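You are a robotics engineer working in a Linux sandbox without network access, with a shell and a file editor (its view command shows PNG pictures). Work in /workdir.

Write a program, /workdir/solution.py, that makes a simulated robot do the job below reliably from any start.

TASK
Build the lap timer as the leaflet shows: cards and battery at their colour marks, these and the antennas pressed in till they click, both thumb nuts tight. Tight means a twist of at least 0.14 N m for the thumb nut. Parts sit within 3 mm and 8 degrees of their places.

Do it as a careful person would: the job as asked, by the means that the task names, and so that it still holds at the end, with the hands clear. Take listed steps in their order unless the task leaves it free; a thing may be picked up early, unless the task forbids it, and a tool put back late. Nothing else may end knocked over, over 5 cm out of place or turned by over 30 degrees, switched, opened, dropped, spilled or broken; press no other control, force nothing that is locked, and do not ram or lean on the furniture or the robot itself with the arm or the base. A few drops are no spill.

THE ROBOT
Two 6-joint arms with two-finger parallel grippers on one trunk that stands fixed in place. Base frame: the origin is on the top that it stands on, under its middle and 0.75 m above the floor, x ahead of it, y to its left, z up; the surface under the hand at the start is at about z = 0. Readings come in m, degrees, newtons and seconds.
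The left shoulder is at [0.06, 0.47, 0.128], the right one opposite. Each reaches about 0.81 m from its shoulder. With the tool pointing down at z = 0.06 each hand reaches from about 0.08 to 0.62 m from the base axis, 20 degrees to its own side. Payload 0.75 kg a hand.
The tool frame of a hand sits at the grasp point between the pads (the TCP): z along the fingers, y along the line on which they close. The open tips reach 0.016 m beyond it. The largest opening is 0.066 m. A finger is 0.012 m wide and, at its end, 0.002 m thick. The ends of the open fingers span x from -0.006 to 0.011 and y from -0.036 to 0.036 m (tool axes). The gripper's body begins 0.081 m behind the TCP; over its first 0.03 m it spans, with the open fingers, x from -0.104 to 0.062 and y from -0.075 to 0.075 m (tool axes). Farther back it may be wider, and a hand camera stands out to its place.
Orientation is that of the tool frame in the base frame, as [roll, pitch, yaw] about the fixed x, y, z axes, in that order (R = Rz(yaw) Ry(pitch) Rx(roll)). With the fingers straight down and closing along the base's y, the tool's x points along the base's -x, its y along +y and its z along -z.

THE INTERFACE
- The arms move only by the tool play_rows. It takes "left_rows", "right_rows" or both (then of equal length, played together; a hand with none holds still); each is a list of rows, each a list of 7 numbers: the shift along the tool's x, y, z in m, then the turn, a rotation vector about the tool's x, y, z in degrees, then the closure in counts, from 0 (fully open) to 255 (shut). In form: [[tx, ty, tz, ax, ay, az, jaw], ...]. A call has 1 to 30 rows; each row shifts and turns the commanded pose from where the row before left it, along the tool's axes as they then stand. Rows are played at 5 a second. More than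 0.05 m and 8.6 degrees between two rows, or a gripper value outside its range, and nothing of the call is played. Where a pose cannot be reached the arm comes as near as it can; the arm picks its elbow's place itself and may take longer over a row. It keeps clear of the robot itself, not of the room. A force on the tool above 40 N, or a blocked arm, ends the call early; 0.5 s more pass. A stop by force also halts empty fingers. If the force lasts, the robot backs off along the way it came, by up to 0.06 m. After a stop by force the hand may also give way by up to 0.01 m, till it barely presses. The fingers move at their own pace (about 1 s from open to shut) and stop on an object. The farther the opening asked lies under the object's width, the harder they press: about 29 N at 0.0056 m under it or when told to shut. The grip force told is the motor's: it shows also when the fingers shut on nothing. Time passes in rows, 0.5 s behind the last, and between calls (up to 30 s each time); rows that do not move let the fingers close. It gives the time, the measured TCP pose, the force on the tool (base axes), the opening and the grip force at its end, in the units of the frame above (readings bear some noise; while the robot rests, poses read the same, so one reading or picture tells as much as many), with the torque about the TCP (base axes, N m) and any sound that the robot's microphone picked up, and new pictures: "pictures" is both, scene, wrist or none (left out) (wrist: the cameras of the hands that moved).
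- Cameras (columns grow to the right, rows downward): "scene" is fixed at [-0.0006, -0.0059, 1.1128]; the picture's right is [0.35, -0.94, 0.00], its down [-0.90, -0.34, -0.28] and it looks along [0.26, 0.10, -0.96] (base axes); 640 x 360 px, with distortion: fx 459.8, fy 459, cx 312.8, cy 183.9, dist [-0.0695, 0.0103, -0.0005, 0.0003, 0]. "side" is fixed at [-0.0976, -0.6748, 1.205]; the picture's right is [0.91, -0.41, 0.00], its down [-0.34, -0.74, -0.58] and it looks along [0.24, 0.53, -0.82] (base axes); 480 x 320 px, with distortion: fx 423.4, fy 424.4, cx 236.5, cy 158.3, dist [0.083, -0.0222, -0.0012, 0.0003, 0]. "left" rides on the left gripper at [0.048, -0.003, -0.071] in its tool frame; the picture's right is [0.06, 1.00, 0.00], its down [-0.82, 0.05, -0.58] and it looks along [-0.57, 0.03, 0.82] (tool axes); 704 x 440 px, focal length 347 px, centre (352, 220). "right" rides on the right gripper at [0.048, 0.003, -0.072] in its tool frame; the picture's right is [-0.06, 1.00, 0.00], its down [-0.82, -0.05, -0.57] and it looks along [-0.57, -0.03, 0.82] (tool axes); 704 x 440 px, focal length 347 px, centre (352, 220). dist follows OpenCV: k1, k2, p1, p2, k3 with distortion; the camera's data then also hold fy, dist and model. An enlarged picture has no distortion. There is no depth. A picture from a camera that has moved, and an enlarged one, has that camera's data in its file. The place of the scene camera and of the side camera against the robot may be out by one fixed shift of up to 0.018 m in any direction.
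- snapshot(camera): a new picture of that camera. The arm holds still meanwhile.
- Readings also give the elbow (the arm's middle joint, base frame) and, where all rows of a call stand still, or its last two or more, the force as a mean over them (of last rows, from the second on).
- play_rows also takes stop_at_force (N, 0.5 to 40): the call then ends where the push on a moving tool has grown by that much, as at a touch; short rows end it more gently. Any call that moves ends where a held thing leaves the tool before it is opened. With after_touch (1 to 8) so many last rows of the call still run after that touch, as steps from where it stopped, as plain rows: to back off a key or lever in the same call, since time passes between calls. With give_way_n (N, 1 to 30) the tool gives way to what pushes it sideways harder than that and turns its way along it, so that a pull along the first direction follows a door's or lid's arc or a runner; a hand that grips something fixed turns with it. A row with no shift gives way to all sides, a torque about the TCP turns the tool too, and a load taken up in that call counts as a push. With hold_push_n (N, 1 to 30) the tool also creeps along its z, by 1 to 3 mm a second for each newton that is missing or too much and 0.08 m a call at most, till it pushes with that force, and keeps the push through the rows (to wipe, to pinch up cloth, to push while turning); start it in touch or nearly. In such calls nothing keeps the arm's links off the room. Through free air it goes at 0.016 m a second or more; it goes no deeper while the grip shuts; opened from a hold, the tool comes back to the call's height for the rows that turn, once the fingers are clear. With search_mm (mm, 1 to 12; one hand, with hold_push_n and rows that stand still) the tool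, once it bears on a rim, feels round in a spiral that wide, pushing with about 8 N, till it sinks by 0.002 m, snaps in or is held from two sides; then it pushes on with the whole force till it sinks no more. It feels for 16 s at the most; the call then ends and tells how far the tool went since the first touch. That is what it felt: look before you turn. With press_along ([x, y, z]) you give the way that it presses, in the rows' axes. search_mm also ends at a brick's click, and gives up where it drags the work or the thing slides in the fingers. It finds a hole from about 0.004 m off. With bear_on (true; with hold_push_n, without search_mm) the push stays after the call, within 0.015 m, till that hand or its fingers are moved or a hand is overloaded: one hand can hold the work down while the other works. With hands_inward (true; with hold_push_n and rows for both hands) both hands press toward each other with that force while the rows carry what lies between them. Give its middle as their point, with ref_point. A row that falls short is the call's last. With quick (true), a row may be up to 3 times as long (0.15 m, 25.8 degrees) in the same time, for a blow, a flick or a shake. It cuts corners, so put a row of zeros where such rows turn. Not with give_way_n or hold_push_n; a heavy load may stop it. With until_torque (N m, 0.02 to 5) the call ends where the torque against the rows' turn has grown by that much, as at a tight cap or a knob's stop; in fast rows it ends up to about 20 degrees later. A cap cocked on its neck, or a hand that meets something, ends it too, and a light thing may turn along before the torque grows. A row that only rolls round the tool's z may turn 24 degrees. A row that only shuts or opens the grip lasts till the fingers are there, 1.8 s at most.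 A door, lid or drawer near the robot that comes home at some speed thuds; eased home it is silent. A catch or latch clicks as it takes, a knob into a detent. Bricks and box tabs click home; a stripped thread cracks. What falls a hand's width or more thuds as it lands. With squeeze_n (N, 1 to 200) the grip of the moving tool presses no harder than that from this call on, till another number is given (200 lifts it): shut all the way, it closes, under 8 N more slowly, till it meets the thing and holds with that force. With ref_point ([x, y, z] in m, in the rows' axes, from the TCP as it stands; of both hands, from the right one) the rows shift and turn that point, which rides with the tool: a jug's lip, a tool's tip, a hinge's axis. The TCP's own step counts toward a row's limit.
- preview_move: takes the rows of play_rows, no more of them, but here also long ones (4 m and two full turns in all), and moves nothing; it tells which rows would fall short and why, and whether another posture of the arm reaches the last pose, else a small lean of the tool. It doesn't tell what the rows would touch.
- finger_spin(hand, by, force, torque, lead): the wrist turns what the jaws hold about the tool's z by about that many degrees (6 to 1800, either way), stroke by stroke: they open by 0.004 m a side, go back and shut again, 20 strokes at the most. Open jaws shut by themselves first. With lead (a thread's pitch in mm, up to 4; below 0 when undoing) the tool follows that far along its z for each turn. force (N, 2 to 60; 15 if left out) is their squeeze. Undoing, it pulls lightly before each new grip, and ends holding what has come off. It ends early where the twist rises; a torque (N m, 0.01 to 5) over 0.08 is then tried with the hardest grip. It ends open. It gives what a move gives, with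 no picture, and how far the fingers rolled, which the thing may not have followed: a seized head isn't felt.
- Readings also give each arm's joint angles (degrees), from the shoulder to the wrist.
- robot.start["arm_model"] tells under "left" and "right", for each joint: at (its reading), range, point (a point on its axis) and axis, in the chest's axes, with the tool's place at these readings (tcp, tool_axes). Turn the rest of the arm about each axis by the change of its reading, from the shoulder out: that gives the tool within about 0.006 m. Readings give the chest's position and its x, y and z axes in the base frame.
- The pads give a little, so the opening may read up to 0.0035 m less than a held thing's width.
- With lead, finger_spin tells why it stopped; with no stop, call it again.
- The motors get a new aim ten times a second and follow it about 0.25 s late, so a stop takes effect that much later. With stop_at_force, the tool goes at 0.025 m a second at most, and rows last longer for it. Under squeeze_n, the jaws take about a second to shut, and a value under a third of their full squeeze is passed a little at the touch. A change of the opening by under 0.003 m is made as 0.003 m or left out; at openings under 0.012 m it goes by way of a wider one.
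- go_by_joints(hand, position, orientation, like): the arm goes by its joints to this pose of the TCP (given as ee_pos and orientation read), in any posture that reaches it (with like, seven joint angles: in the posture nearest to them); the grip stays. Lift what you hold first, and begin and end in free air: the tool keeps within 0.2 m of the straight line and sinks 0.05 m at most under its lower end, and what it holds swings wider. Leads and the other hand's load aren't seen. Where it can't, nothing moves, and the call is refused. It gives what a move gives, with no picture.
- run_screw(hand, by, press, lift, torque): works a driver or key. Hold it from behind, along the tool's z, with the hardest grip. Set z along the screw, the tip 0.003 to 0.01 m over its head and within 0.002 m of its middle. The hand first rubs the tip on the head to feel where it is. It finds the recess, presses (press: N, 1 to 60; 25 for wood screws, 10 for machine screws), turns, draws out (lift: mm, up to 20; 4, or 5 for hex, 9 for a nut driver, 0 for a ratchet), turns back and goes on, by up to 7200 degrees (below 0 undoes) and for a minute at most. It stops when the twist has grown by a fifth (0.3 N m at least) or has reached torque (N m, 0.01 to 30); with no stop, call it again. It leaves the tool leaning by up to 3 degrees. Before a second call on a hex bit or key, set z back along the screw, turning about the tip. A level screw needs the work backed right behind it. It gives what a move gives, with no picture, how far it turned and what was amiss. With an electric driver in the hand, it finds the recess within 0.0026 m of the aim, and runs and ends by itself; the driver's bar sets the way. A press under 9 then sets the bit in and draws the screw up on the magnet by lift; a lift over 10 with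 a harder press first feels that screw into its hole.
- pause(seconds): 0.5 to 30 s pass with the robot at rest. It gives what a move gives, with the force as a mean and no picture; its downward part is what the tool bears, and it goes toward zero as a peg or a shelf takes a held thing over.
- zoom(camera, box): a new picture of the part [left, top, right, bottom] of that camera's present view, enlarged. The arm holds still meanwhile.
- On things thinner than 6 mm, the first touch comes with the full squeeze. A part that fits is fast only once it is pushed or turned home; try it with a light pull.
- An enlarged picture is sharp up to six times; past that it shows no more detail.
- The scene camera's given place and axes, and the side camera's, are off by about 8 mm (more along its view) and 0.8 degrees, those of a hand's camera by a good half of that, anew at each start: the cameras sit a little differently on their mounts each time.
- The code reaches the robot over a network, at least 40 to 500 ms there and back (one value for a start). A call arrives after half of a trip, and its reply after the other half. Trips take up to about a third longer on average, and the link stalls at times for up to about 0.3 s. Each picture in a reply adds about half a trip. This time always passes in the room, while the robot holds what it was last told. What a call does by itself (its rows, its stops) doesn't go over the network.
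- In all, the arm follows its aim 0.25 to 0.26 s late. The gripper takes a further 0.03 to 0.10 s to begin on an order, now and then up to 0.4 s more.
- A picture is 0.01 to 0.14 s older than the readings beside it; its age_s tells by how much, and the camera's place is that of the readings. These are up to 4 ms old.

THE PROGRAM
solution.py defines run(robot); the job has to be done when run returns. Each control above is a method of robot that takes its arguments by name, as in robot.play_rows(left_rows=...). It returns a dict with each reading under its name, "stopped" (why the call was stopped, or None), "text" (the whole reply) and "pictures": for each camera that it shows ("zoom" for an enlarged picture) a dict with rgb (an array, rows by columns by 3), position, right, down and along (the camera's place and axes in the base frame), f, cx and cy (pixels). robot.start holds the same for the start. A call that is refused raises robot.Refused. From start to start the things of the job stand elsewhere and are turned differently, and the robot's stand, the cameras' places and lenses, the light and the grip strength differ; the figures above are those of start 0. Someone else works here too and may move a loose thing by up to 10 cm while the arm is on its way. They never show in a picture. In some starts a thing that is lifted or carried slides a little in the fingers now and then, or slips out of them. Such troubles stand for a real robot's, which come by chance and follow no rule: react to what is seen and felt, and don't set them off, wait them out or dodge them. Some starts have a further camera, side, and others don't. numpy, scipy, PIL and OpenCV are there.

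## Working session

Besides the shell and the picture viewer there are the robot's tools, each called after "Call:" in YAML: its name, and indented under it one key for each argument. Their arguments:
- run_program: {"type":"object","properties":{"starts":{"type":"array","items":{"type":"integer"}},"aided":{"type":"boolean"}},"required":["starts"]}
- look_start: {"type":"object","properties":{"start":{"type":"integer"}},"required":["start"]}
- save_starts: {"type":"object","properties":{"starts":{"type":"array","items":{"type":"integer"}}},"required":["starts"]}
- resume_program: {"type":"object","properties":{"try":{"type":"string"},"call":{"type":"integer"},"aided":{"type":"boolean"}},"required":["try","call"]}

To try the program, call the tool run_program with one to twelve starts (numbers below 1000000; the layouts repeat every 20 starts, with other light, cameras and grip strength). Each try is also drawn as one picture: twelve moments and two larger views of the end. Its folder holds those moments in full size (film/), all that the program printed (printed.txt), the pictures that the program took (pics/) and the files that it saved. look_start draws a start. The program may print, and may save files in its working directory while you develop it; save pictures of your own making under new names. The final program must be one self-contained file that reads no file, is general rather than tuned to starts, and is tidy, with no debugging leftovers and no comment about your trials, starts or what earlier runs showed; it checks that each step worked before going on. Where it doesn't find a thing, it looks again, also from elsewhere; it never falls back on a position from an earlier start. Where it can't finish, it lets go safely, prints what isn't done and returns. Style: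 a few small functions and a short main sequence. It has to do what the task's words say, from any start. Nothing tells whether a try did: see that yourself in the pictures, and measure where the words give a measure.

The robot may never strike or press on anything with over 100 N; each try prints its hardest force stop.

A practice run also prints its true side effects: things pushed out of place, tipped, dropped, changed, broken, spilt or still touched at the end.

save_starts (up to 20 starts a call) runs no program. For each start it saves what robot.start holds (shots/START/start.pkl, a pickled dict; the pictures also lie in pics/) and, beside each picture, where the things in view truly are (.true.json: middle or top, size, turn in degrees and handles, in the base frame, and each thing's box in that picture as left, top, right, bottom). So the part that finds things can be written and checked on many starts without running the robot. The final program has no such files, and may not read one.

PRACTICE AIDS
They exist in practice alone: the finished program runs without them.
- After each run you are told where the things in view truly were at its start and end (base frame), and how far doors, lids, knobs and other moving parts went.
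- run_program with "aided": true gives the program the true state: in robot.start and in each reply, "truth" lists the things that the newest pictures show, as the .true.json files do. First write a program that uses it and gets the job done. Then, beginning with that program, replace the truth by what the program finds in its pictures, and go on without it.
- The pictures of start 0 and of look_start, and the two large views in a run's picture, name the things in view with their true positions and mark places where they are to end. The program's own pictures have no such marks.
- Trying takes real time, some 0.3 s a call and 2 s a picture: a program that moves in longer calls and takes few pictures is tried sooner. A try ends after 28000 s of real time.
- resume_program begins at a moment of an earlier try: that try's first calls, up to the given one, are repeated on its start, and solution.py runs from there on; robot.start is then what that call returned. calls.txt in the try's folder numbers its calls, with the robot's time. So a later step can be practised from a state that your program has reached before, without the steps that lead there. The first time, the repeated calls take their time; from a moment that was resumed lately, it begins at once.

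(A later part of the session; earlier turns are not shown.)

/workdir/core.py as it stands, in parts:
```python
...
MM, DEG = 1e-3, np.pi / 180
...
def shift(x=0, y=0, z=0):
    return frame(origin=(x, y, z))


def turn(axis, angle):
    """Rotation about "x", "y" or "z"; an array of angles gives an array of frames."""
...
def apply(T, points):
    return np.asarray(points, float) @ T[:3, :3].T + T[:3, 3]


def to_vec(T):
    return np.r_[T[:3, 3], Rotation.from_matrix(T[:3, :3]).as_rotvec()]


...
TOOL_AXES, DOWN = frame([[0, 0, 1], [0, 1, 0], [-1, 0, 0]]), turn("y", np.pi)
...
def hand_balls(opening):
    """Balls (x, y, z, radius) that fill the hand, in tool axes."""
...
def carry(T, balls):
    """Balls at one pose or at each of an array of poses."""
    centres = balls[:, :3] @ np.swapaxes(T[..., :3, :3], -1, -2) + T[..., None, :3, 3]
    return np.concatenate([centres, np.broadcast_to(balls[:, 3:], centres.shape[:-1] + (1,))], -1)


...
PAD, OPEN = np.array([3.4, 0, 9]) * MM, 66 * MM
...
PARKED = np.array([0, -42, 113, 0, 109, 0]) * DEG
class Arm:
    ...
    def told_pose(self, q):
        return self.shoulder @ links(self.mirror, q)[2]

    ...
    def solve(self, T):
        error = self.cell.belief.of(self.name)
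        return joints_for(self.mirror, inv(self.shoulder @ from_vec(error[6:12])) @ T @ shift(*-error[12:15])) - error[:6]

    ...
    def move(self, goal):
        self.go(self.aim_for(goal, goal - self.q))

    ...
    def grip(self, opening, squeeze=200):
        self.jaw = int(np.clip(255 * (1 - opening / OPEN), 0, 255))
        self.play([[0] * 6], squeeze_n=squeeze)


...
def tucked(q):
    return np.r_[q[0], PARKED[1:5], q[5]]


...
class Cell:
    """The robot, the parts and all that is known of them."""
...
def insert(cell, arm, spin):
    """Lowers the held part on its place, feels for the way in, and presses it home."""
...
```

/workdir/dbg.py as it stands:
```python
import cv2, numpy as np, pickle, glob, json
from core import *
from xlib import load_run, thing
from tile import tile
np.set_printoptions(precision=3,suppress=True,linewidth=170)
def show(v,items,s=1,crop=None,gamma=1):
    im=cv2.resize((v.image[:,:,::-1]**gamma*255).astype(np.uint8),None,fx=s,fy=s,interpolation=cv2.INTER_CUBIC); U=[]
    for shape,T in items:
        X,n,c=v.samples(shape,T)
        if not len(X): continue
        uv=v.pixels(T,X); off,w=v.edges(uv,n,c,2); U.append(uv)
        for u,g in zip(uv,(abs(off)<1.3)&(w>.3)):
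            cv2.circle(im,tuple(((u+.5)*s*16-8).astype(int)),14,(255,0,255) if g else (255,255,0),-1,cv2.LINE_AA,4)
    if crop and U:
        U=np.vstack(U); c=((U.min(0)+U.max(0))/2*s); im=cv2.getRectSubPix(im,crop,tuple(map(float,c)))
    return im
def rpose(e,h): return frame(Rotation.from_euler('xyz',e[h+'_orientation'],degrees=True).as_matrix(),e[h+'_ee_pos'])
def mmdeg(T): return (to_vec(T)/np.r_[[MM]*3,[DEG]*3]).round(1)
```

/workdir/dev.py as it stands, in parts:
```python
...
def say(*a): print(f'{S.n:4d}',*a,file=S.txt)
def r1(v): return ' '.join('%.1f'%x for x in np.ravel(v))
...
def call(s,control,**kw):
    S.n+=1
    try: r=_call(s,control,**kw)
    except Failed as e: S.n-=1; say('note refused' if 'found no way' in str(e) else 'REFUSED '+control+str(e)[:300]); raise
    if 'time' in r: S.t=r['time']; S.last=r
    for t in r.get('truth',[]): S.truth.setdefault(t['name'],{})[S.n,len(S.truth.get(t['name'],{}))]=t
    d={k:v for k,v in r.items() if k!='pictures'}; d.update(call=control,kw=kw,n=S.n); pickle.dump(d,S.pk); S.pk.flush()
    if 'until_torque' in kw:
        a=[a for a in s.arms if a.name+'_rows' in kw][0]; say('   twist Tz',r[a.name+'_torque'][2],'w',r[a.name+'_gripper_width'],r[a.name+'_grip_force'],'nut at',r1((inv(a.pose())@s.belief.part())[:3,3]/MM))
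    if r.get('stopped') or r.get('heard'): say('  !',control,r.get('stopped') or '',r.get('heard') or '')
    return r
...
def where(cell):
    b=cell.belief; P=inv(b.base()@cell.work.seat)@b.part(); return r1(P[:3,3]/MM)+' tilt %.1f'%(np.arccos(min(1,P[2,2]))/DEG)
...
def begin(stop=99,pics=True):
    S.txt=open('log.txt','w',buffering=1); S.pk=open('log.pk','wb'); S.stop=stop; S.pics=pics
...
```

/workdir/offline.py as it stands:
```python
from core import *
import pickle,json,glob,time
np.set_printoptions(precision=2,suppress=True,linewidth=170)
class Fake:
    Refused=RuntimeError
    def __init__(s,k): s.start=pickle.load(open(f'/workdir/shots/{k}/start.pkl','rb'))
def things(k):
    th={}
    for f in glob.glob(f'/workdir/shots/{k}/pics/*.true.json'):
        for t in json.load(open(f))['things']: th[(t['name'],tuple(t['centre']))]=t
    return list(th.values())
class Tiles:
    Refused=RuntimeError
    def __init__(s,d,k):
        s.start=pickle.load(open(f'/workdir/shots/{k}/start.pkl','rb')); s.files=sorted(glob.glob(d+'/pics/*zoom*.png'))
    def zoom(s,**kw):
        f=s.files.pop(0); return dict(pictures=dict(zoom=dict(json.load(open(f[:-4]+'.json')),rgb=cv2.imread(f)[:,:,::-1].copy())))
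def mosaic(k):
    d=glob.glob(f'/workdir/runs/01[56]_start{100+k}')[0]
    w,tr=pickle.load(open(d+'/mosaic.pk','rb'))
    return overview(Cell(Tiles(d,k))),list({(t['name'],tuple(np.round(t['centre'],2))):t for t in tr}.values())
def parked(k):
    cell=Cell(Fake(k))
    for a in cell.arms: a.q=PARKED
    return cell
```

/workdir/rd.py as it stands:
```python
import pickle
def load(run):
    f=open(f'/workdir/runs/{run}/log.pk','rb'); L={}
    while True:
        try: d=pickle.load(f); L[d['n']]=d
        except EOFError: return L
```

```bash
cd /workdir && cat > t8.py <<'E'
import pickle,re
from offline import *
from scipy.optimize import minimize,differential_evolution
P=pickle.load(open('runs/029_start209/prev.pk','rb'))
q=np.array([p[0] for p in P]); T=np.array([p[1] for p in P]); bad=np.array(['short' in p[2]['text'] for p in P])
S=shift(.06,-.47); L=inv(S)@T
def best(score):
    o=np.argsort(score); b=bad[o]; err=np.cumsum(~b)+(b.sum()-np.cumsum(b)); k=err.argmin()
    return err[k],score[o][k],score[~bad].min(),score[bad].max()
def boxpts(xs,ys,zs,n=5): return np.array(list(itertools.product(*[np.linspace(a,b,n) for a,b in(xs,ys,zs)],[0])))*MM
def cyl(B,R,H): 
    a,b=norm(B[...,:2],axis=-1)-R,B[...,2]-H
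    return (np.hypot(a.clip(0),b.clip(0))+np.maximum(a,b).clip(max=0)-B[...,3]).min(1)
def box(B,hx,hy,H):
    d=abs(B[...,:3])-[hx,hy,H]; return (norm(d.clip(0),axis=-1)+d.max(-1).clip(max=0)-B[...,3]).min(1)
for w in (.036,.066):
  HB=hand_balls(w); B=carry(L,HB)
  carr=carry(L,np.vstack([boxpts((-31,27),(s*(11+w*500),s*(50+w*500)),(-64,-46),3) for s in(1,-1)]))
  for name,BB in(('balls',B),('carr',np.concatenate([B,carr],1))):
    def model(p): return np.minimum(cyl(BB,p[0],p[1]),cyl(BB,p[2],p[3]))-p[4]
    def loss(p):
        s=model(p)*1e3; return np.logaddexp(0,np.where(bad,s,-s)/2).sum()
    r=minimize(loss,[.1,.06,.05,.12,.005],method='Nelder-Mead',options=dict(maxfev=300))
    print(w,name,r.x*1e3,r.fun,np.round(best(model(r.x)*1e3)))
    def model(p): return box(BB,*p[:3])-p[3]
    r=minimize(loss,[.09,.09,.06,.005],method='Nelder-Mead',options=dict(maxfev=200))
    print(w,name,'box',r.x*1e3,r.fun,np.round(best(model(r.x)*1e3)))
E
OMP_NUM_THREADS=1 python3 t8.py | tail -40
```

```text
0.036 balls [112.81  72.83  56.92 102.39   1.85] 82.57166284773308 [28. -0. -9.  6.]
0.036 balls box [104.41  94.02  73.47   3.32] 201.00511611258457 [ 55.   1. -16.  26.]
0.036 carr [110.85  65.2   57.64  98.99   5.03] 123.71025005104043 [ 39.   0. -12.  11.]
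0.036 carr box [123.46 112.04  84.51 -14.68] 218.31161850595896 [ 63.   0. -17.  29.]
0.066 balls [99.55 67.67 54.22 98.01  6.82] 102.93496489704378 [ 37.  -1. -11.   9.]
0.066 balls box [93.11 86.   71.36  5.22] 194.012366974276 [ 49.  -1. -19.  27.]
0.066 carr [102.5   62.69  57.71 102.59   5.11] 133.81517088470434 [ 47.  -1. -12.  11.]
0.066 carr box [109.97 101.46  85.93 -13.53] 220.85873591229432 [ 57.   1. -16.  31.]
```

View /workdir/runs/028_start209/d0749_over.jpg

```text
The path /workdir/runs/028_start209/d0749_over.jpg does not exist. Please provide a valid path.
```

```bash
cd /workdir && cat > x30.py <<'E'
import sys; sys.path.insert(0,'/workdir')
import dev,core,pickle
from core import *
def run(robot):
    dev.begin(); cell=Cell(robot)
    for arm in cell.arms:
        arm.move(tucked(arm.q)); arm.move(PARKED)
    arm=cell.arms[1]
    arm.move(arm.solve(arm.shoulder@turn('z',40*DEG)@shift(0.25,0,0.05)@DOWN))
    for opening in (27,36):
      arm.grip(opening*MM)
      for h in (38,95):
        for yaw in (0,15,180,165):
          for tilt in (0,15,30,45,60):
            lo,hi=90,170
            for _ in range(6):
                r=(lo+hi)/2
                T=shift(.06,-.47)@turn('z',h*DEG)@shift(r*MM,0,.010)@turn('z',yaw*DEG)@turn('y',np.pi+tilt*DEG*(1 if yaw<90 else -1))@shift(*-PAD)
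                q=arm.solve(T)
                poses=arm.told_pose(np.linspace(arm.aim,q,5))
                rows=[(to_vec(inv(a)@b)/[1,1,1,DEG,DEG,DEG]).tolist()+[arm.jaw] for a,b in zip(poses,poses[1:])]
                t=robot.preview_move(right_rows=rows)['text']
                if 'short' in t: lo=r
                else: hi=r
            dev.say(opening,h,yaw,tilt,'r>=',round(hi),dev.r1(q/DEG))
E
cp x30.py solution.py
```

```text
(no output)
```

Call:
run_program:
  starts: [209]
  aided: true

```text
start 209: the program ran to its end; ended at 154 s after 487 calls; force stops 0; side effects: none; picture: runs/030_start209/film.png
truly, at the start (base frame, m): timer base middle [0.296, -0.13, 0.031], turned -90.0 degrees; timer cover middle [0.054, 0.194, 0.02], turned -70.0 degrees; receiver card middle [0.26, 0.162, 0.026], turned -171.0 degrees; receiver card middle [0.248, 0.237, 0.025], turned -171.0 degrees; receiver card middle [0.266, 0.125, 0.026], turned -171.0 degrees; receiver card middle [0.254, 0.2, 0.025], turned -171.0 degrees; timer battery middle [0.17, -0.014, 0.011], turned 37.0 degrees; thumb nut middle [0.133, -0.148, 0.007], turned 21.0 degrees; thumb nut middle [0.155, -0.377, 0.007], turned -102.0 degrees; antenna middle [0.297, -0.327, 0.043], turned -166.0 degrees; antenna middle [0.308, -0.374, 0.043], turned -166.0 degrees; antenna middle [0.319, -0.421, 0.043], turned -166.0 degrees; antenna middle [0.331, -0.467, 0.043], turned -166.0 degrees; antenna holder middle [0.314, -0.397, 0.007], turned -76.0 degrees; cracked boom middle [0.218, 0.541, 0.024], turned -82.0 degrees; leaflet middle [0.533, -0.189, 0.133], turned -100.0 degrees
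truly, at the end (base frame, m): timer base middle [0.296, -0.13, 0.031], turned -90.0 degrees; timer cover middle [0.054, 0.194, 0.02], turned -70.0 degrees; receiver card middle [0.26, 0.162, 0.026], turned -171.0 degrees; receiver card middle [0.248, 0.237, 0.025], turned -171.0 degrees; receiver card middle [0.266, 0.125, 0.026], turned -171.0 degrees; receiver card middle [0.254, 0.2, 0.025], turned -171.0 degrees; timer battery middle [0.17, -0.014, 0.011], turned 37.0 degrees; thumb nut middle [0.133, -0.148, 0.007], turned 21.0 degrees; thumb nut middle [0.155, -0.377, 0.007], turned -102.0 degrees; antenna middle [0.297, -0.327, 0.043], turned -166.0 degrees; antenna middle [0.308, -0.374, 0.043], turned -166.0 degrees; antenna middle [0.319, -0.421, 0.043], turned -166.0 degrees; antenna middle [0.331, -0.467, 0.043], turned -166.0 degrees; antenna holder middle [0.314, -0.397, 0.007], turned -76.0 degrees; cracked boom middle [0.218, 0.541, 0.024], turned -82.0 degrees; leaflet middle [0.533, -0.189, 0.133], turned -100.0 degrees
```

```bash
cd /workdir && awk '/r>=/{printf "%s/%s/%s/%s:%s  ", $2,$3,$4,$5,$7; if($5==60) print ""}' runs/030_start209/log.txt
```

```text
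27/38/0/0:138  27/38/0/15:122  27/38/0/30:114  27/38/0/45:108  27/38/0/60:99  
27/38/15/0:144  27/38/15/15:126  27/38/15/30:118  27/38/15/45:110  27/38/15/60:101  
27/38/180/0:170  27/38/180/15:170  27/38/180/30:170  27/38/180/45:170  27/38/180/60:170  
27/38/165/0:160  27/38/165/15:135  27/38/165/30:124  27/38/165/45:118  27/38/165/60:111  
27/95/0/0:136  27/95/0/15:119  27/95/0/30:110  27/95/0/45:104  27/95/0/60:96  
27/95/15/0:144  27/95/15/15:128  27/95/15/30:116  27/95/15/45:110  27/95/15/60:102  
27/95/180/0:170  27/95/180/15:170  27/95/180/30:170  27/95/180/45:170  27/95/180/60:170  
27/95/165/0:162  27/95/165/15:122  27/95/165/30:112  27/95/165/45:106  27/95/165/60:100  
36/38/0/0:136  36/38/0/15:121  36/38/0/30:112  36/38/0/45:106  36/38/0/60:98  
36/38/15/0:144  36/38/15/15:126  36/38/15/30:118  36/38/15/45:110  36/38/15/60:101  
36/38/180/0:170  36/38/180/15:170  36/38/180/30:170  36/38/180/45:170  36/38/180/60:170  
36/38/165/0:160  36/38/165/15:134  36/38/165/30:124  36/38/165/45:118  36/38/165/60:111  
36/95/0/0:135  36/95/0/15:119  36/95/0/30:110  36/95/0/45:104  36/95/0/60:95  
36/95/15/0:144  36/95/15/15:128  36/95/15/30:118  36/95/15/45:110  36/95/15/60:102  
36/95/180/0:170  36/95/180/15:170  36/95/180/30:170  36/95/180/45:170  36/95/180/60:170  
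36/95/165/0:162  36/95/165/15:122  36/95/165/30:111  36/95/165/45:105  36/95/165/60:99  
```

```bash
cd /workdir && python3 lg.py 028_start201 | sed 's/note refused//g' | head -7 | cut -c1-420; python3 lg.py 028_start203 | sed 's/note refused//g' | head -7 | cut -c1-620;  python3 lg.py 028_start209 | sed 's/note refused//g' | head -7 | cut -c1-420; python3 lg.py 028_start212 | sed 's/note refused//g' | head -7 | cut -c1-420; python3 lg.py 028_start219 | sed 's/note refused//g' | head -7 | cut -c1-420
```

```text
028_start201 SURV SURV 
  57 red card left w34 tilt0 p8:4.1(0.5,-0.2) p12:3.0 SNAP p16:-0.3 
  97 yellow card left w34 tilt0 p8:3.2(0.3,-0.1) SNAP p12:-0.7 
  137 blue card left w34 tilt15 p8:6.0(0.3,0.8) p8:6.3(0.5,1.2) p8:6.0(0.2,1.9) p8:6.3(0.4,-1.4) p8:6.4(2.2,0.4) p8:6.5(-0.1,-3.0) p8:6.3(1.9,1.6) p8:6.0(-1.8,-1.2) p8:6.8(3.0,-0.9) p8:2.9(-0.1,-0.7) SNAP p12:-0.4 
  335 orange card left w34 tilt15 p8:10.0(1.5,1.6) p8:6.8(1.6,-0.3) p8:9.6(2.1,2.5) p8:7.1(1.8,-0.5) p8:6.7(3.2,0.5) p8:3.5(-0.9,-0.3) SNAP p12:-0.4 
  456 battery left w44 tilt0 HAND p8:3.3(0.1,0.4) p12:0.9 SNAP p16:0.6 
  513 cover left w58 tilt15 <534 FAILED the hand did not get round the cover> SURV 
028_start203 SURV SURV 
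  59 red card left w34 tilt0 p8:2.2(0.0,0.2) SNAP p12:0.4 
  98 yellow card left w34 tilt0 p8:6.3(0.8,-0.1) p8:7.2(0.3,-0.9) p8:5.7(0.4,0.6) p8:7.5(-0.3,-2.3) p8:6.8(2.0,0.1) p8:6.8(-2.0,-0.2) p8:6.6(2.0,1.5) p8:6.6(-1.3,-2.0) p8:10.9(1.5,-2.7) p8:7.4(-1.7,1.2) <256 FAILED the yellow card does not go in> SURV p8:5.1(0.1,-0.2) p12:2.8 SNAP p16:-0.3 
  286 blue card left w34 tilt0 p8:2.9(0.7,0.0) SNAP p12:0.3 
  324 orange card left w34 tilt0 p8:7.6(0.3,-1.0) p8:4.2(0.6,0.1) SNAP p12:0.1 
  380 battery left w44 tilt0 HAND   p8:2.4(-0.3,-0.1) SNAP p12:-0.5 
  437 cover left w58 tilt0 p4:3.2(-1.0,1.3) released 0.2 0.6 -0.3 tilt 0.1 
028_start209 SURV SURV 
  61 red card left w34 tilt0 <81 FAILED a pose is out of reach> SURV p8:3.9(0.6,0.0) p12:2.1 SNAP p16:0.0 
  120 yellow card left w34 tilt15 p8:9.6(1.7,0.7) p8:6.5(0.8,-0.2) p8:6.3(1.0,2.8) p8:3.5(0.5,-0.5) SNAP p12:-0.5 
  202 blue card left w34 tilt15 p8:8.8(2.2,-0.7) p8:7.2(1.1,0.3) p8:9.4(2.0,0.9) p8:7.4(1.2,-0.5) p8:7.4(2.3,0.8) p8:3.7(-1.5,-0.4) SNAP p12:-0.3 
  329 orange card left w34 tilt30 p8:3.6(0.3,-0.7) SNAP p12:-1.2 
  365 battery left w44 tilt0 HAND      p8:5.0(0.2,0.5) p12:4.5 p16:1.7 p20:1.7 p24:1.6 SNAP p28:1.3 
  432 cover left w58 tilt15 BAD438cover29/261 <438 FAILED the cover is not where it was> SURV 
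028_start212 SURV SURV 
  58 red card right w34 tilt30 p8:4.1(0.6,-0.3) SNAP p12:1.1 
  95 yellow card left w9 tilt15  p8:3.1(0.2,-0.5) SNAP p12:-0.3 
  138 blue card left w9 tilt15 p8:7.5(-0.4,0.7) p8:11.9(-0.8,2.1) p8:8.9(0.4,3.3) p8:5.2(0.5,-2.9) <236 FAILED there is no view of the base> SURV <251 FAILED the blue card cannot be brought to its place> SURV <260 FAILED the blue card cannot be brought to its place> SURV <269 FAILED the blue card cannot be brought to its place> SURV <278 FAILED the blue card cannot be brought to its place> SURV <287 FAILED the blue c
028_start219 SURV SURV 
  63 red card right w34 tilt30  p8:2.7(-0.4,0.1) SNAP p12:0.7 
  117 yellow card left w9 tilt15 SNAP p8:0.2(0.1,-0.1) 
  157 blue card left w9 tilt15 SNAP p8:0.4(-0.2,-0.0) 
  192 orange card left w9 tilt15 p8:1.4(-0.0,-0.2) SNAP p12:0.2 
  233 battery left w44 tilt0 HAND p8:5.3(0.1,-0.4) p8:6.0(0.5,-1.1) p8:7.8(-0.2,1.5) p8:5.5(0.4,-0.8) p8:4.9(0.4,-0.1) p12:2.7 SNAP p16:0.6 
  351 cover left w58 tilt0 SET_ released 159.8 -91.5 -15.4 tilt 0.4 
```

```bash
cd /workdir && awk '/TAKE yellow/{f=1} f{print; if(++n>48) exit}' runs/028_start203/log.txt | cut -c1-150; python3 - <<'E'
from rd import load
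L=load('028_start203')
n=[k for k in L if 'truth' in L[k] and L[k]['truth'] and k>120][0]
print([t for t in L[n]['truth'] if 'card' in t['name']][:1])
E
```

```text
  98 t179 TAKE yellow card left w34 tilt0 at 260.2 380.1 14.0
 104    see part 60/81  J0 1.0 -1.4 0.4 0.2 1.0 -2.3 | res -0.1 -0.0 0.4 0.1 0.6 -0.1
 107    land -0.7 -0.5 -0.2
 108    see part 90/120   -0.1 -0.1 -0.1 -0.1 0.4 -0.2 | res 0.0 -0.0 -0.1 -0.0 0.2 -0.0
 111    land -0.6 -1.3 0.1
 115    land 0.4 0.4 -0.1
 116    shut 32.8
 118 t202 INSERT 
 121    see part 120/139   0.1 0.1 -3.1 0.0 1.6 -0.0 | res 0.8 0.1 -1.9 0.0 0.1 -0.0
 121    see base 128/153   -0.1 -0.2 0.5 0.0 0.0 -0.0 | res -0.0 -0.0 0.4 0.0 0.0 -0.0
 125    land -1.1 -0.3 -0.1
 129    land 0.3 0.2 0.2
 133    land 0.4 -0.8 2.5
 134    press 8 0.8 -0.1 6.3 tilt 0.1 F 1.0 -0.7 15.5
 138    see part 122/139   0.9 0.1 -2.2 0.0 0.1 -0.0 | res 0.6 0.1 -1.5 0.0 0.0 -0.0
 138    see base 129/148   0.0 0.3 0.3 -0.0 0.0 0.0 | res 0.0 -0.0 0.2 -0.0 0.0 0.0
 141    land 0.5 0.0 -0.2
 145    land -0.2 -0.9 2.4
 146    press 8 0.3 -0.9 7.2 tilt 0.4 F 2.1 -1.2 16.9
 150    see part 122/140   0.2 0.1 -1.3 -0.1 1.1 -0.1 | res 0.4 0.1 -0.9 -0.1 0.2 -0.1
 150    see base 129/147   0.1 -0.2 0.3 0.0 0.0 -0.0 | res 0.0 -0.0 0.3 0.0 0.0 0.0
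 154    land 0.1 0.2 0.2
 158    land 0.1 -0.5 1.8
 159    press 8 0.4 0.6 5.7 tilt 0.2 F 0.1 -1.2 12.3
 163    see part 122/140   0.7 0.1 -1.7 -0.2 0.2 -0.1 | res 0.5 0.1 -1.2 -0.1 0.1 -0.1
 163    see base 128/147   -0.1 0.3 0.5 0.0 0.0 0.0 | res 0.0 -0.0 0.5 0.0 0.0 0.0
 167    land -0.5 -0.3 -0.6
 171    land -0.3 -0.1 2.5
 172    press 8 -0.3 -2.3 7.5 tilt 0.2 F 0.5 3.3 16.0
 176    see part 119/140   0.4 0.1 -1.0 -0.2 0.4 -0.1 | res 0.3 0.0 -0.7 -0.2 0.1 -0.0
 176    see base 126/144   0.0 -0.3 0.1 0.0 0.0 -0.0 | res 0.0 -0.0 0.1 0.0 0.0 -0.0
 180    land 0.4 -0.1 -0.3
 184    land 0.1 0.1 1.8
 185    press 8 2.0 0.1 6.8 tilt 0.2 F -0.3 2.2 14.7
 189    see part 124/140   0.4 0.0 -0.8 -0.2 0.1 0.0 | res 0.3 0.0 -0.6 -0.1 0.0 0.0
 189    see base 126/143   -0.2 0.3 0.3 0.0 0.0 -0.0 | res -0.0 -0.0 0.3 0.0 0.0 -0.0
 193    land -0.0 0.5 -0.2
 197    land -0.2 -0.0 1.7
 198    press 8 -2.0 -0.2 6.8 tilt 0.1 F -0.8 2.5 14.5
 202    see part 124/140   0.3 0.0 -0.7 -0.2 0.0 -0.0 | res 0.2 0.0 -0.5 -0.2 0.0 0.0
 202    see base 126/144   0.2 -0.3 0.2 0.0 0.0 0.0 | res 0.0 -0.0 0.2 0.0 0.0 0.0
 206    land -0.1 0.0 0.7
 210    land -0.0 -0.2 1.6
 211    press 8 2.0 1.5 6.6 tilt 0.3 F 0.1 2.3 15.0
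 215    see part 118/140   0.4 0.0 -0.7 -0.2 0.0 0.0 | res 0.2 0.0 -0.5 -0.1 0.0 0.0
 215    see base 126/144   -0.0 0.3 0.4 0.0 0.0 -0.0 | res 0.0 -0.0 0.4 0.0 0.0 -0.0
 219    land -1.1 -0.5 -0.1
 223    land 0.6 0.3 -0.3
 227    land 0.3 -0.3 1.6
[{'name': 'receiver card', 'centre': [0.147, 0.066, 0.029], 'size': [0.034, 0.009, 0.037], 'yaw': -113.0, 'tilt': 0, 'foot_top_z': [0.011, 0.048]}]
```

```bash
cd /workdir && cat > tp.py <<'E'
"""true offset of the held part at each press"""
import sys,re,numpy as np
from rd import load
from core import *
SEAT={'red':(-80,-18),'yellow':(-44,-18),'blue':(-8,-18),'orange':(28,-18),'battery':(72,-18)}
run=sys.argv[1]; L=load(run); cur=None
for l in open(f'runs/{run}/log.txt'):
    w=l.split()
    if 'TAKE' in l:
        cur=w[3]
        if len(sys.argv)>2 and cur not in sys.argv[2:]: cur=None
        elif cur in SEAT: print(' '.join(w[3:]))
    if 'SURVEY' in l and cur in SEAT: print('survey')
    if len(w)>2 and w[1]=='press' and w[2]=='8' and cur in SEAT:
        tr=L[int(w[0])].get('truth',[]); b=[t for t in tr if t['name']=='timer base']
        if not b: print(w[0],'no base'); continue
        B=shift(*b[0]['centre'][:2])@turn('z',b[0]['yaw']*DEG)@shift(*np.array(SEAT[cur])*MM)
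        c=min([t for t in tr if ('battery' if cur=='battery' else 'card') in t['name']],key=lambda t:norm(np.array(t['centre'][:2])-B[:2,3]))
        p=apply(inv(B),c['centre'])/MM
        print(' ',w[0],'est',*w[3:8],'| true %.1f %.1f z%.0f'%tuple(p),'yaw',(c['yaw']-b[0]['yaw']+45)%90-45,'tilt',c['tilt'],'F',*w[9:12],'base',b[0]['centre'][:2],b[0]['yaw'])
E
python3 tp.py 028_start203 yellow; python3 tp.py 028_start201 blue orange;  python3 tp.py 028_start209 yellow blue; python3 tp.py 028_start219 battery
```

```text
yellow card left w34 tilt0 at 260.2 380.1 14.0
  134 est 0.8 -0.1 6.3 tilt 0.1 | true 0.7 -0.4 z34 yaw 0.0 tilt 1 F 1.0 -0.7 15.5 base [0.227, 0.052] -23.0
  146 est 0.3 -0.9 7.2 tilt 0.4 | true 0.2 -1.7 z35 yaw 0.0 tilt 0 F 2.1 -1.2 16.9 base [0.227, 0.052] -23.0
  159 est 0.4 0.6 5.7 tilt 0.2 | true 0.7 -0.4 z35 yaw 0.0 tilt 1 F 0.1 -1.2 12.3 base [0.227, 0.052] -23.0
  172 est -0.3 -2.3 7.5 tilt 0.2 | true -0.3 -3.0 z36 yaw 0.0 tilt 1 F 0.5 3.3 16.0 base [0.227, 0.052] -23.0
  185 est 2.0 0.1 6.8 tilt 0.2 | true 3.0 -0.5 z36 yaw 0.0 tilt 1 F -0.3 2.2 14.7 base [0.227, 0.052] -23.0
  198 est -2.0 -0.2 6.8 tilt 0.1 | true -1.5 -0.2 z36 yaw 0.0 tilt 1 F -0.8 2.5 14.5 base [0.227, 0.052] -23.0
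  211 est 2.0 1.5 6.6 tilt 0.3 | true 2.2 1.3 z36 yaw 0.0 tilt 1 F 0.1 2.3 15.0 base [0.227, 0.052] -23.0
  228 est -1.3 -2.0 6.6 tilt 0.1 | true -0.7 -2.1 z36 yaw 0.0 tilt 2 F 0.3 2.7 14.8 base [0.227, 0.052] -23.0
  241 est 1.5 -2.7 10.9 tilt 0.3 | true 1.9 -3.1 z36 yaw 0.0 tilt 4 F 0.4 2.6 20.3 base [0.227, 0.052] -23.0
  254 est -1.7 1.2 7.4 tilt 0.3 | true -1.0 1.1 z36 yaw 0.0 tilt 2 F -1.2 2.8 13.7 base [0.227, 0.052] -23.0
survey
  281 est 0.1 -0.2 5.1 tilt 0.1 | true 0.7 -0.4 z35 yaw 0.0 tilt 1 F 2.6 -0.9 13.3 base [0.227, 0.052] -23.0
blue card left w34 tilt15 at 216.0 157.1 14.0
  174 est 0.3 0.8 6.0 tilt 0.3 | true 2.0 0.0 z36 yaw 0.0 tilt 4 F 3.4 -2.8 14.7 base [0.346, -0.08] -90.0
  190 est 0.5 1.2 6.3 tilt 0.3 | true 2.0 1.0 z36 yaw 0.0 tilt 5 F 2.4 -2.2 14.8 base [0.346, -0.08] -90.0
  202 est 0.2 1.9 6.0 tilt 0.2 | true 2.0 1.0 z36 yaw 0.0 tilt 4 F -0.4 4.2 13.7 base [0.346, -0.08] -90.0
  218 est 0.4 -1.4 6.3 tilt 0.1 | true 2.0 -2.0 z36 yaw 0.0 tilt 4 F 2.3 -2.8 14.5 base [0.346, -0.08] -90.0
  239 est 2.2 0.4 6.4 tilt 0.2 | true 3.0 -1.0 z36 yaw 0.0 tilt 4 F 3.0 -1.6 14.7 base [0.346, -0.08] -90.0
  259 est -0.1 -3.0 6.5 tilt 0.3 | true 1.0 -4.0 z36 yaw 0.0 tilt 5 F 2.9 -5.2 14.9 base [0.346, -0.08] -90.0
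  271 est 1.9 1.6 6.3 tilt 0.1 | true 4.0 1.0 z36 yaw 0.0 tilt 4 F 2.3 -0.9 16.4 base [0.346, -0.08] -90.0
  291 est -1.8 -1.2 6.0 tilt 0.3 | true -0.0 -2.0 z35 yaw 0.0 tilt 2 F -2.2 5.1 11.1 base [0.346, -0.08] -90.0
  311 est 3.0 -0.9 6.8 tilt 0.5 | true 4.0 -2.0 z36 yaw 0.0 tilt 2 F 4.0 -4.6 13.9 base [0.346, -0.08] -90.0
  331 est -0.1 -0.7 2.9 tilt 0.2 | true 1.0 -1.0 z33 yaw 0.0 tilt 1 F 4.0 -6.5 10.4 base [0.346, -0.08] -90.0
orange card left w34 tilt15 at 224.3 232.6 14.0
  367 est 1.5 1.6 10.0 tilt 0.8 | true 2.0 1.0 z36 yaw 0.0 tilt 2 F 3.2 -1.8 14.1 base [0.346, -0.08] -90.0
  388 est 1.6 -0.3 6.8 tilt 0.5 | true 2.0 -1.0 z36 yaw 0.0 tilt 2 F 4.6 -8.0 14.6 base [0.346, -0.08] -90.0
  408 est 2.1 2.5 9.6 tilt 0.8 | true 3.0 2.0 z36 yaw 1.0 tilt 2 F 2.0 -3.3 13.1 base [0.346, -0.08] -90.0
  428 est 1.8 -0.5 7.1 tilt 0.6 | true 2.0 -1.0 z36 yaw 1.0 tilt 2 F 1.4 1.7 11.7 base [0.346, -0.08] -90.0
  440 est 3.2 0.5 6.7 tilt 0.5 | true 4.0 0.0 z36 yaw 1.0 tilt 2 F 4.8 -6.7 14.5 base [0.346, -0.08] -90.0
  452 est -0.9 -0.3 3.5 tilt 0.2 | true 0.0 -1.0 z33 yaw 0.0 tilt 2 F 2.7 -3.9 9.6 base [0.346, -0.08] -90.0
yellow card left w34 tilt15 at 255.5 242.2 14.0
  158 est 1.7 0.7 9.6 tilt 0.5 | true 2.0 0.0 z36 yaw 0.0 tilt 2 F -2.7 7.1 14.6 base [0.296, -0.13] -90.0
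  170 est 0.8 -0.2 6.5 tilt 0.4 | true 2.0 -1.0 z36 yaw 0.0 tilt 2 F 3.7 -6.2 14.1 base [0.296, -0.13] -90.0
  182 est 1.0 2.8 6.3 tilt 0.5 | true 1.0 2.0 z36 yaw 0.0 tilt 1 F 2.6 -5.9 13.3 base [0.296, -0.13] -90.0
  198 est 0.5 -0.5 3.5 tilt 0.3 | true 1.0 -1.0 z33 yaw 0.0 tilt 2 F 1.5 -1.3 8.8 base [0.296, -0.13] -90.0
blue card left w34 tilt15 at 272.6 128.8 14.0
  233 est 2.2 -0.7 8.8 tilt 0.8 | true 2.0 -1.0 z36 yaw 0.0 tilt 2 F 2.2 -4.6 15.8 base [0.296, -0.13] -90.0
  253 est 1.1 0.3 7.2 tilt 0.6 | true 2.0 -1.0 z36 yaw 0.0 tilt 3 F 3.8 -5.7 15.7 base [0.296, -0.13] -90.0
  273 est 2.0 0.9 9.4 tilt 0.7 | true 3.0 0.0 z36 yaw 1.0 tilt 3 F -1.4 3.8 12.4 base [0.296, -0.13] -90.0
  293 est 1.2 -0.5 7.4 tilt 0.7 | true 2.0 -2.0 z36 yaw 0.0 tilt 3 F 3.3 -6.7 15.3 base [0.296, -0.13] -90.0
  313 est 2.3 0.8 7.4 tilt 0.4 | true 3.0 0.0 z36 yaw 1.0 tilt 2 F 2.2 -3.8 12.6 base [0.296, -0.13] -90.0
  325 est -1.5 -0.4 3.7 tilt 0.2 | true -0.0 -1.0 z33 yaw 0.0 tilt 2 F 2.0 -2.8 10.4 base [0.296, -0.13] -90.0
battery left w44 tilt0 at 144.7 -70.1 11.0
  294 est 0.1 -0.4 5.3 tilt 0.2 | true -0.3 -0.5 z35 yaw 0.0 tilt 1 F 0.6 -1.3 12.2 base [0.321, -0.101] -164.0
  307 est 0.5 -1.1 6.0 tilt 0.2 | true -0.3 -0.5 z35 yaw 0.0 tilt 1 F 2.1 2.1 13.0 base [0.321, -0.101] -164.0
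  320 est -0.2 1.5 7.8 tilt 0.3 | true -0.7 1.7 z36 yaw 0.0 tilt 1 F -2.4 -4.6 15.7 base [0.321, -0.101] -164.0
  333 est 0.4 -0.8 5.5 tilt 0.2 | true -0.3 -0.5 z35 yaw 0.0 tilt 1 F 0.3 -4.0 13.2 base [0.321, -0.101] -164.0
  346 est 0.4 -0.1 4.9 tilt 0.4 | true -0.3 -0.5 z33 yaw 0.0 tilt 1 F 0.6 -0.2 11.8 base [0.321, -0.101] -164.0
```

```bash
cd /workdir && awk '/TAKE blue/{f=1} f{print; if(++n>44) exit}' runs/028_start209/log.txt | cut -c1-130; python3 - <<'E'
from rd import load
import numpy as np
L=load('028_start209')
for n in range(214,236):
    d=L[n]; print(n,d['call'][:4],np.array(d['left_ee_pos'])*1e3,np.delete(d['left_joint angles'],2),np.delete(d['kw']['like'],2).round(1) if 'like' in d['kw'] else '',d['left_contact_force'])
E
```

```text
 202 t338 TAKE blue card left w34 tilt15 at 272.6 128.8 14.0
 206    see part 54/56   0.5 0.4 -1.5 -0.1 -1.2 2.2 | res 0.1 0.0 -1.4 -0.1 -0.6 0.1
 209    land -0.0 -0.7 0.6
 210    see part 65/75   0.1 0.1 -0.3 -0.0 -0.3 0.1 | res 0.0 0.0 -0.3 -0.1 -0.1 0.0
 213    land -0.3 0.1 0.1
 214    shut 32.7
 216 t355 INSERT 
 221    see part 61/78   0.1 0.2 -1.3 -0.5 -1.2 0.1 | res 0.1 0.1 -0.9 -0.5 -0.2 0.1
 221    see base 195/253   -0.5 -0.3 -0.3 0.0 -0.0 -0.1 | res -0.0 0.0 -0.2 0.0 -0.0 -0.0
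 225    land -1.3 -0.9 1.2
 229    land 0.1 -0.5 0.2
 232    land -0.6 -1.8 3.8
 233    press 8 2.2 -0.7 8.8 tilt 0.8 F 2.2 -4.6 15.8
 237    see part 61/79   0.7 0.1 -0.7 -0.3 -1.5 0.0 | res 0.1 0.0 -0.5 -0.3 -0.1 0.0
 237    see base 193/254   0.1 0.1 -0.1 0.0 -0.0 0.0 | res 0.0 0.0 -0.1 0.0 -0.0 0.0
 241    land -0.9 -0.7 1.2
 245    land 1.3 0.5 0.4
 249    land -1.4 -0.8 0.4
 252    land 0.0 -0.6 2.3
 253    press 8 1.1 0.3 7.2 tilt 0.6 F 3.8 -5.7 15.7
 257    see part 64/81   0.1 0.1 -0.2 -0.2 -0.4 0.0 | res 0.0 0.0 -0.2 -0.2 -0.1 0.0
 257    see base 192/251   0.1 0.1 0.1 -0.0 -0.0 0.1 | res 0.0 -0.0 0.1 -0.0 -0.0 0.0
 261    land -0.4 -0.0 -2.0
 265    land 0.3 0.7 -1.3
 269    land 0.3 0.1 1.1
 272    land -0.8 -1.7 4.4
 273    press 8 2.0 0.9 9.4 tilt 0.7 F -1.4 3.8 12.4
 277    see part 62/79   -0.1 0.1 -0.5 -0.4 -0.7 0.3 | res 0.0 0.0 -0.4 -0.3 -0.2 0.3
 277    see base 199/262   0.0 -0.3 -0.2 0.0 -0.0 -0.1 | res -0.0 0.0 -0.2 0.0 -0.0 -0.0
 281    land -0.9 -0.0 0.7
 285    land 1.6 -0.2 0.5
 289    land -1.8 -1.1 0.5
 292    land 1.1 -0.7 2.3
 293    press 8 1.2 -0.5 7.4 tilt 0.7 F 3.3 -6.7 15.3
 297    see part 63/78   0.0 0.1 -0.4 -0.2 -0.2 0.2 | res 0.0 0.0 -0.3 -0.2 -0.1 0.1
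 297    see base 197/255   -0.1 0.2 -0.3 0.0 0.0 0.1 | res -0.0 0.0 -0.3 0.0 -0.0 0.0
 301    land 0.9 0.3 -1.1
 305    land 0.0 0.6 -2.1
 309    land -0.6 -0.5 1.7
 312    land 0.5 -0.0 2.4
 313    press 8 2.3 0.8 7.4 tilt 0.4 F 2.2 -3.8 12.6
 317    see part 56/71   0.1 0.0 -0.3 -0.2 -0.0 0.1 | res 0.0 0.0 -0.3 -0.2 0.0 0.1
 317    see base 196/252   0.1 0.2 -0.4 0.0 -0.0 0.0 | res -0.0 0.0 -0.4 0.0 -0.0 0.0
 321    land -0.3 0.1 1.0
 324    land 1.0 -0.1 1.7
214 play [266.4 137.1  43.6] [ 53.2   9.5 116.9  14.6  42.6 146.2]  [0.6, 1.5, 4.9]
215 go_b [266.6 136.6  64. ] [ 53.2   7.3 115.3  13.8  46.2 147.2] [ 53.2   5.8 114.3  13.8  46.5 147.5] [-0.3, 0.8, -4.3]
216 go_b [267.1 136.   99.6] [ 53.1   4.  111.9  12.6  52.6 149. ] [ 53.1   2.5 111.   12.8  52.8 148.9] [0.1, 1.2, -4.6]
217 go_b [267.7 135.8 132.9] [ 53.1   1.5 108.2  11.7  58.6 150.2] [5.310e+01 1.000e-01 1.071e+02 1.180e+01 5.880e+01 1.506e+02] [0.0, 0.1, -4.2]
218 go_b [297.8  -4.5 155. ] [ 59.4  25.1  70.6  11.2  70.  153.3] [ 59.7  24.5  69.6  11.   69.8 153.7] [-4.6, 7.6, -2.5]
219 go_b [ 280.6 -110.7  136.7] [ 65.9  48.5  33.4  10.3  80.8 156.4] [ 66.1  47.9  32.2  10.4  80.9 156.7] [-6.5, 14.9, -3.6]
220 go_b [ 279.5 -110.5   90.4] [ 65.9  52.8  33.5  10.8  80.5 156.2] [ 65.6  52.5  32.7  10.7  80.8 156.2] [0.5, -2.3, 2.1]
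221 play [ 280.3 -110.    88.8] [ 65.8  52.8  33.7  10.9  80.3 156.2]  [0.5, -1.3, 3.6]
222 go_b [ 278.9 -109.1   70.1] [ 65.7  52.3  38.3  11.4  76.6 155.3] [ 65.5  49.8  38.3  11.4  76.5 154.9] [8.5, -17.1, 0.5]
223 go_b [ 290.1 -103.9   76.4] [ 64.8  51.9  37.8  10.6  77.5 154.6] [ 64.6  49.1  37.8  10.4  76.8 154.2] [-1.0, 1.1, -4.9]
224 go_b [ 280.3 -109.4   77.4] [ 65.7  51.8  38.1  11.4  76.7 155.1] [ 65.9  50.9  37.8  11.4  76.8 155.6] [1.1, -3.2, 2.8]
225 go_b [ 279.8 -109.1   64.1] [ 65.7  51.8  40.5  11.4  74.4 155.2] [ 65.9  50.9  40.7  11.4  73.9 155.6] [2.3, -2.2, 2.4]
226 go_b [ 279.6 -108.6   72.4] [ 65.7  51.9  38.8  11.3  76.3 155.2] [ 65.6  50.2  37.2  11.1  76.9 155.4] [-1.2, 1.3, -3.1]
227 go_b [ 291.  -104.6   78.7] [ 64.8  51.5  38.1  10.5  76.9 154.5] [ 64.6  49.1  37.2  10.4  76.9 154.2] [-0.6, -0.7, -3.1]
228 go_b [ 281.5 -108.9   79.6] [ 65.6  51.5  38.1  11.1  76.8 155.3] [ 65.9  50.9  37.2  11.2  76.9 155.7] [-5.6, 13.4, -1.1]
229 go_b [ 281.2 -108.7   63. ] [ 65.7  51.7  40.9  11.1  73.9 155.5] [ 65.9  50.9  41.   11.2  73.7 155.7] [1.2, -1.7, 2.2]
230 go_b [ 290.4 -104.9   71.3] [ 65.   51.5  39.7  10.3  75.3 154.5] [ 64.6  49.2  38.2  10.4  75.7 154.1] [-0.3, -3.1, -3.6]
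231 go_b [ 281.6 -108.4   71.1] [ 65.6  51.8  39.2  11.   75.8 155.3] [ 65.9  51.   38.2  11.3  75.7 155.4] [-7.1, 14.3, -1.9]
232 go_b [ 280.6 -110.1   59.6] [ 65.7  51.7  41.7  11.4  72.9 155.3] [ 65.9  51.   42.   11.3  72.7 155.4] [4.7, -8.7, 8.4]
233 play [ 280.5 -110.1   59.5] [ 65.7  51.4  42.2  11.4  72.5 155.4]  [2.2, -4.6, 15.8]
234 go_b [ 280.8 -109.7   59.9] [ 65.7  51.4  42.1  11.4  72.6 155.4] [ 65.7  50.   41.6  11.5  72.3 155.5] [-4.9, 10.7, -1.7]
235 go_b [ 281.2 -109.4   69.2] [ 65.6  51.4  40.4  11.2  74.4 155.6] [ 65.7  49.3  39.1  11.3  74.7 156. ] [-0.5, 0.8, -3.3]
```

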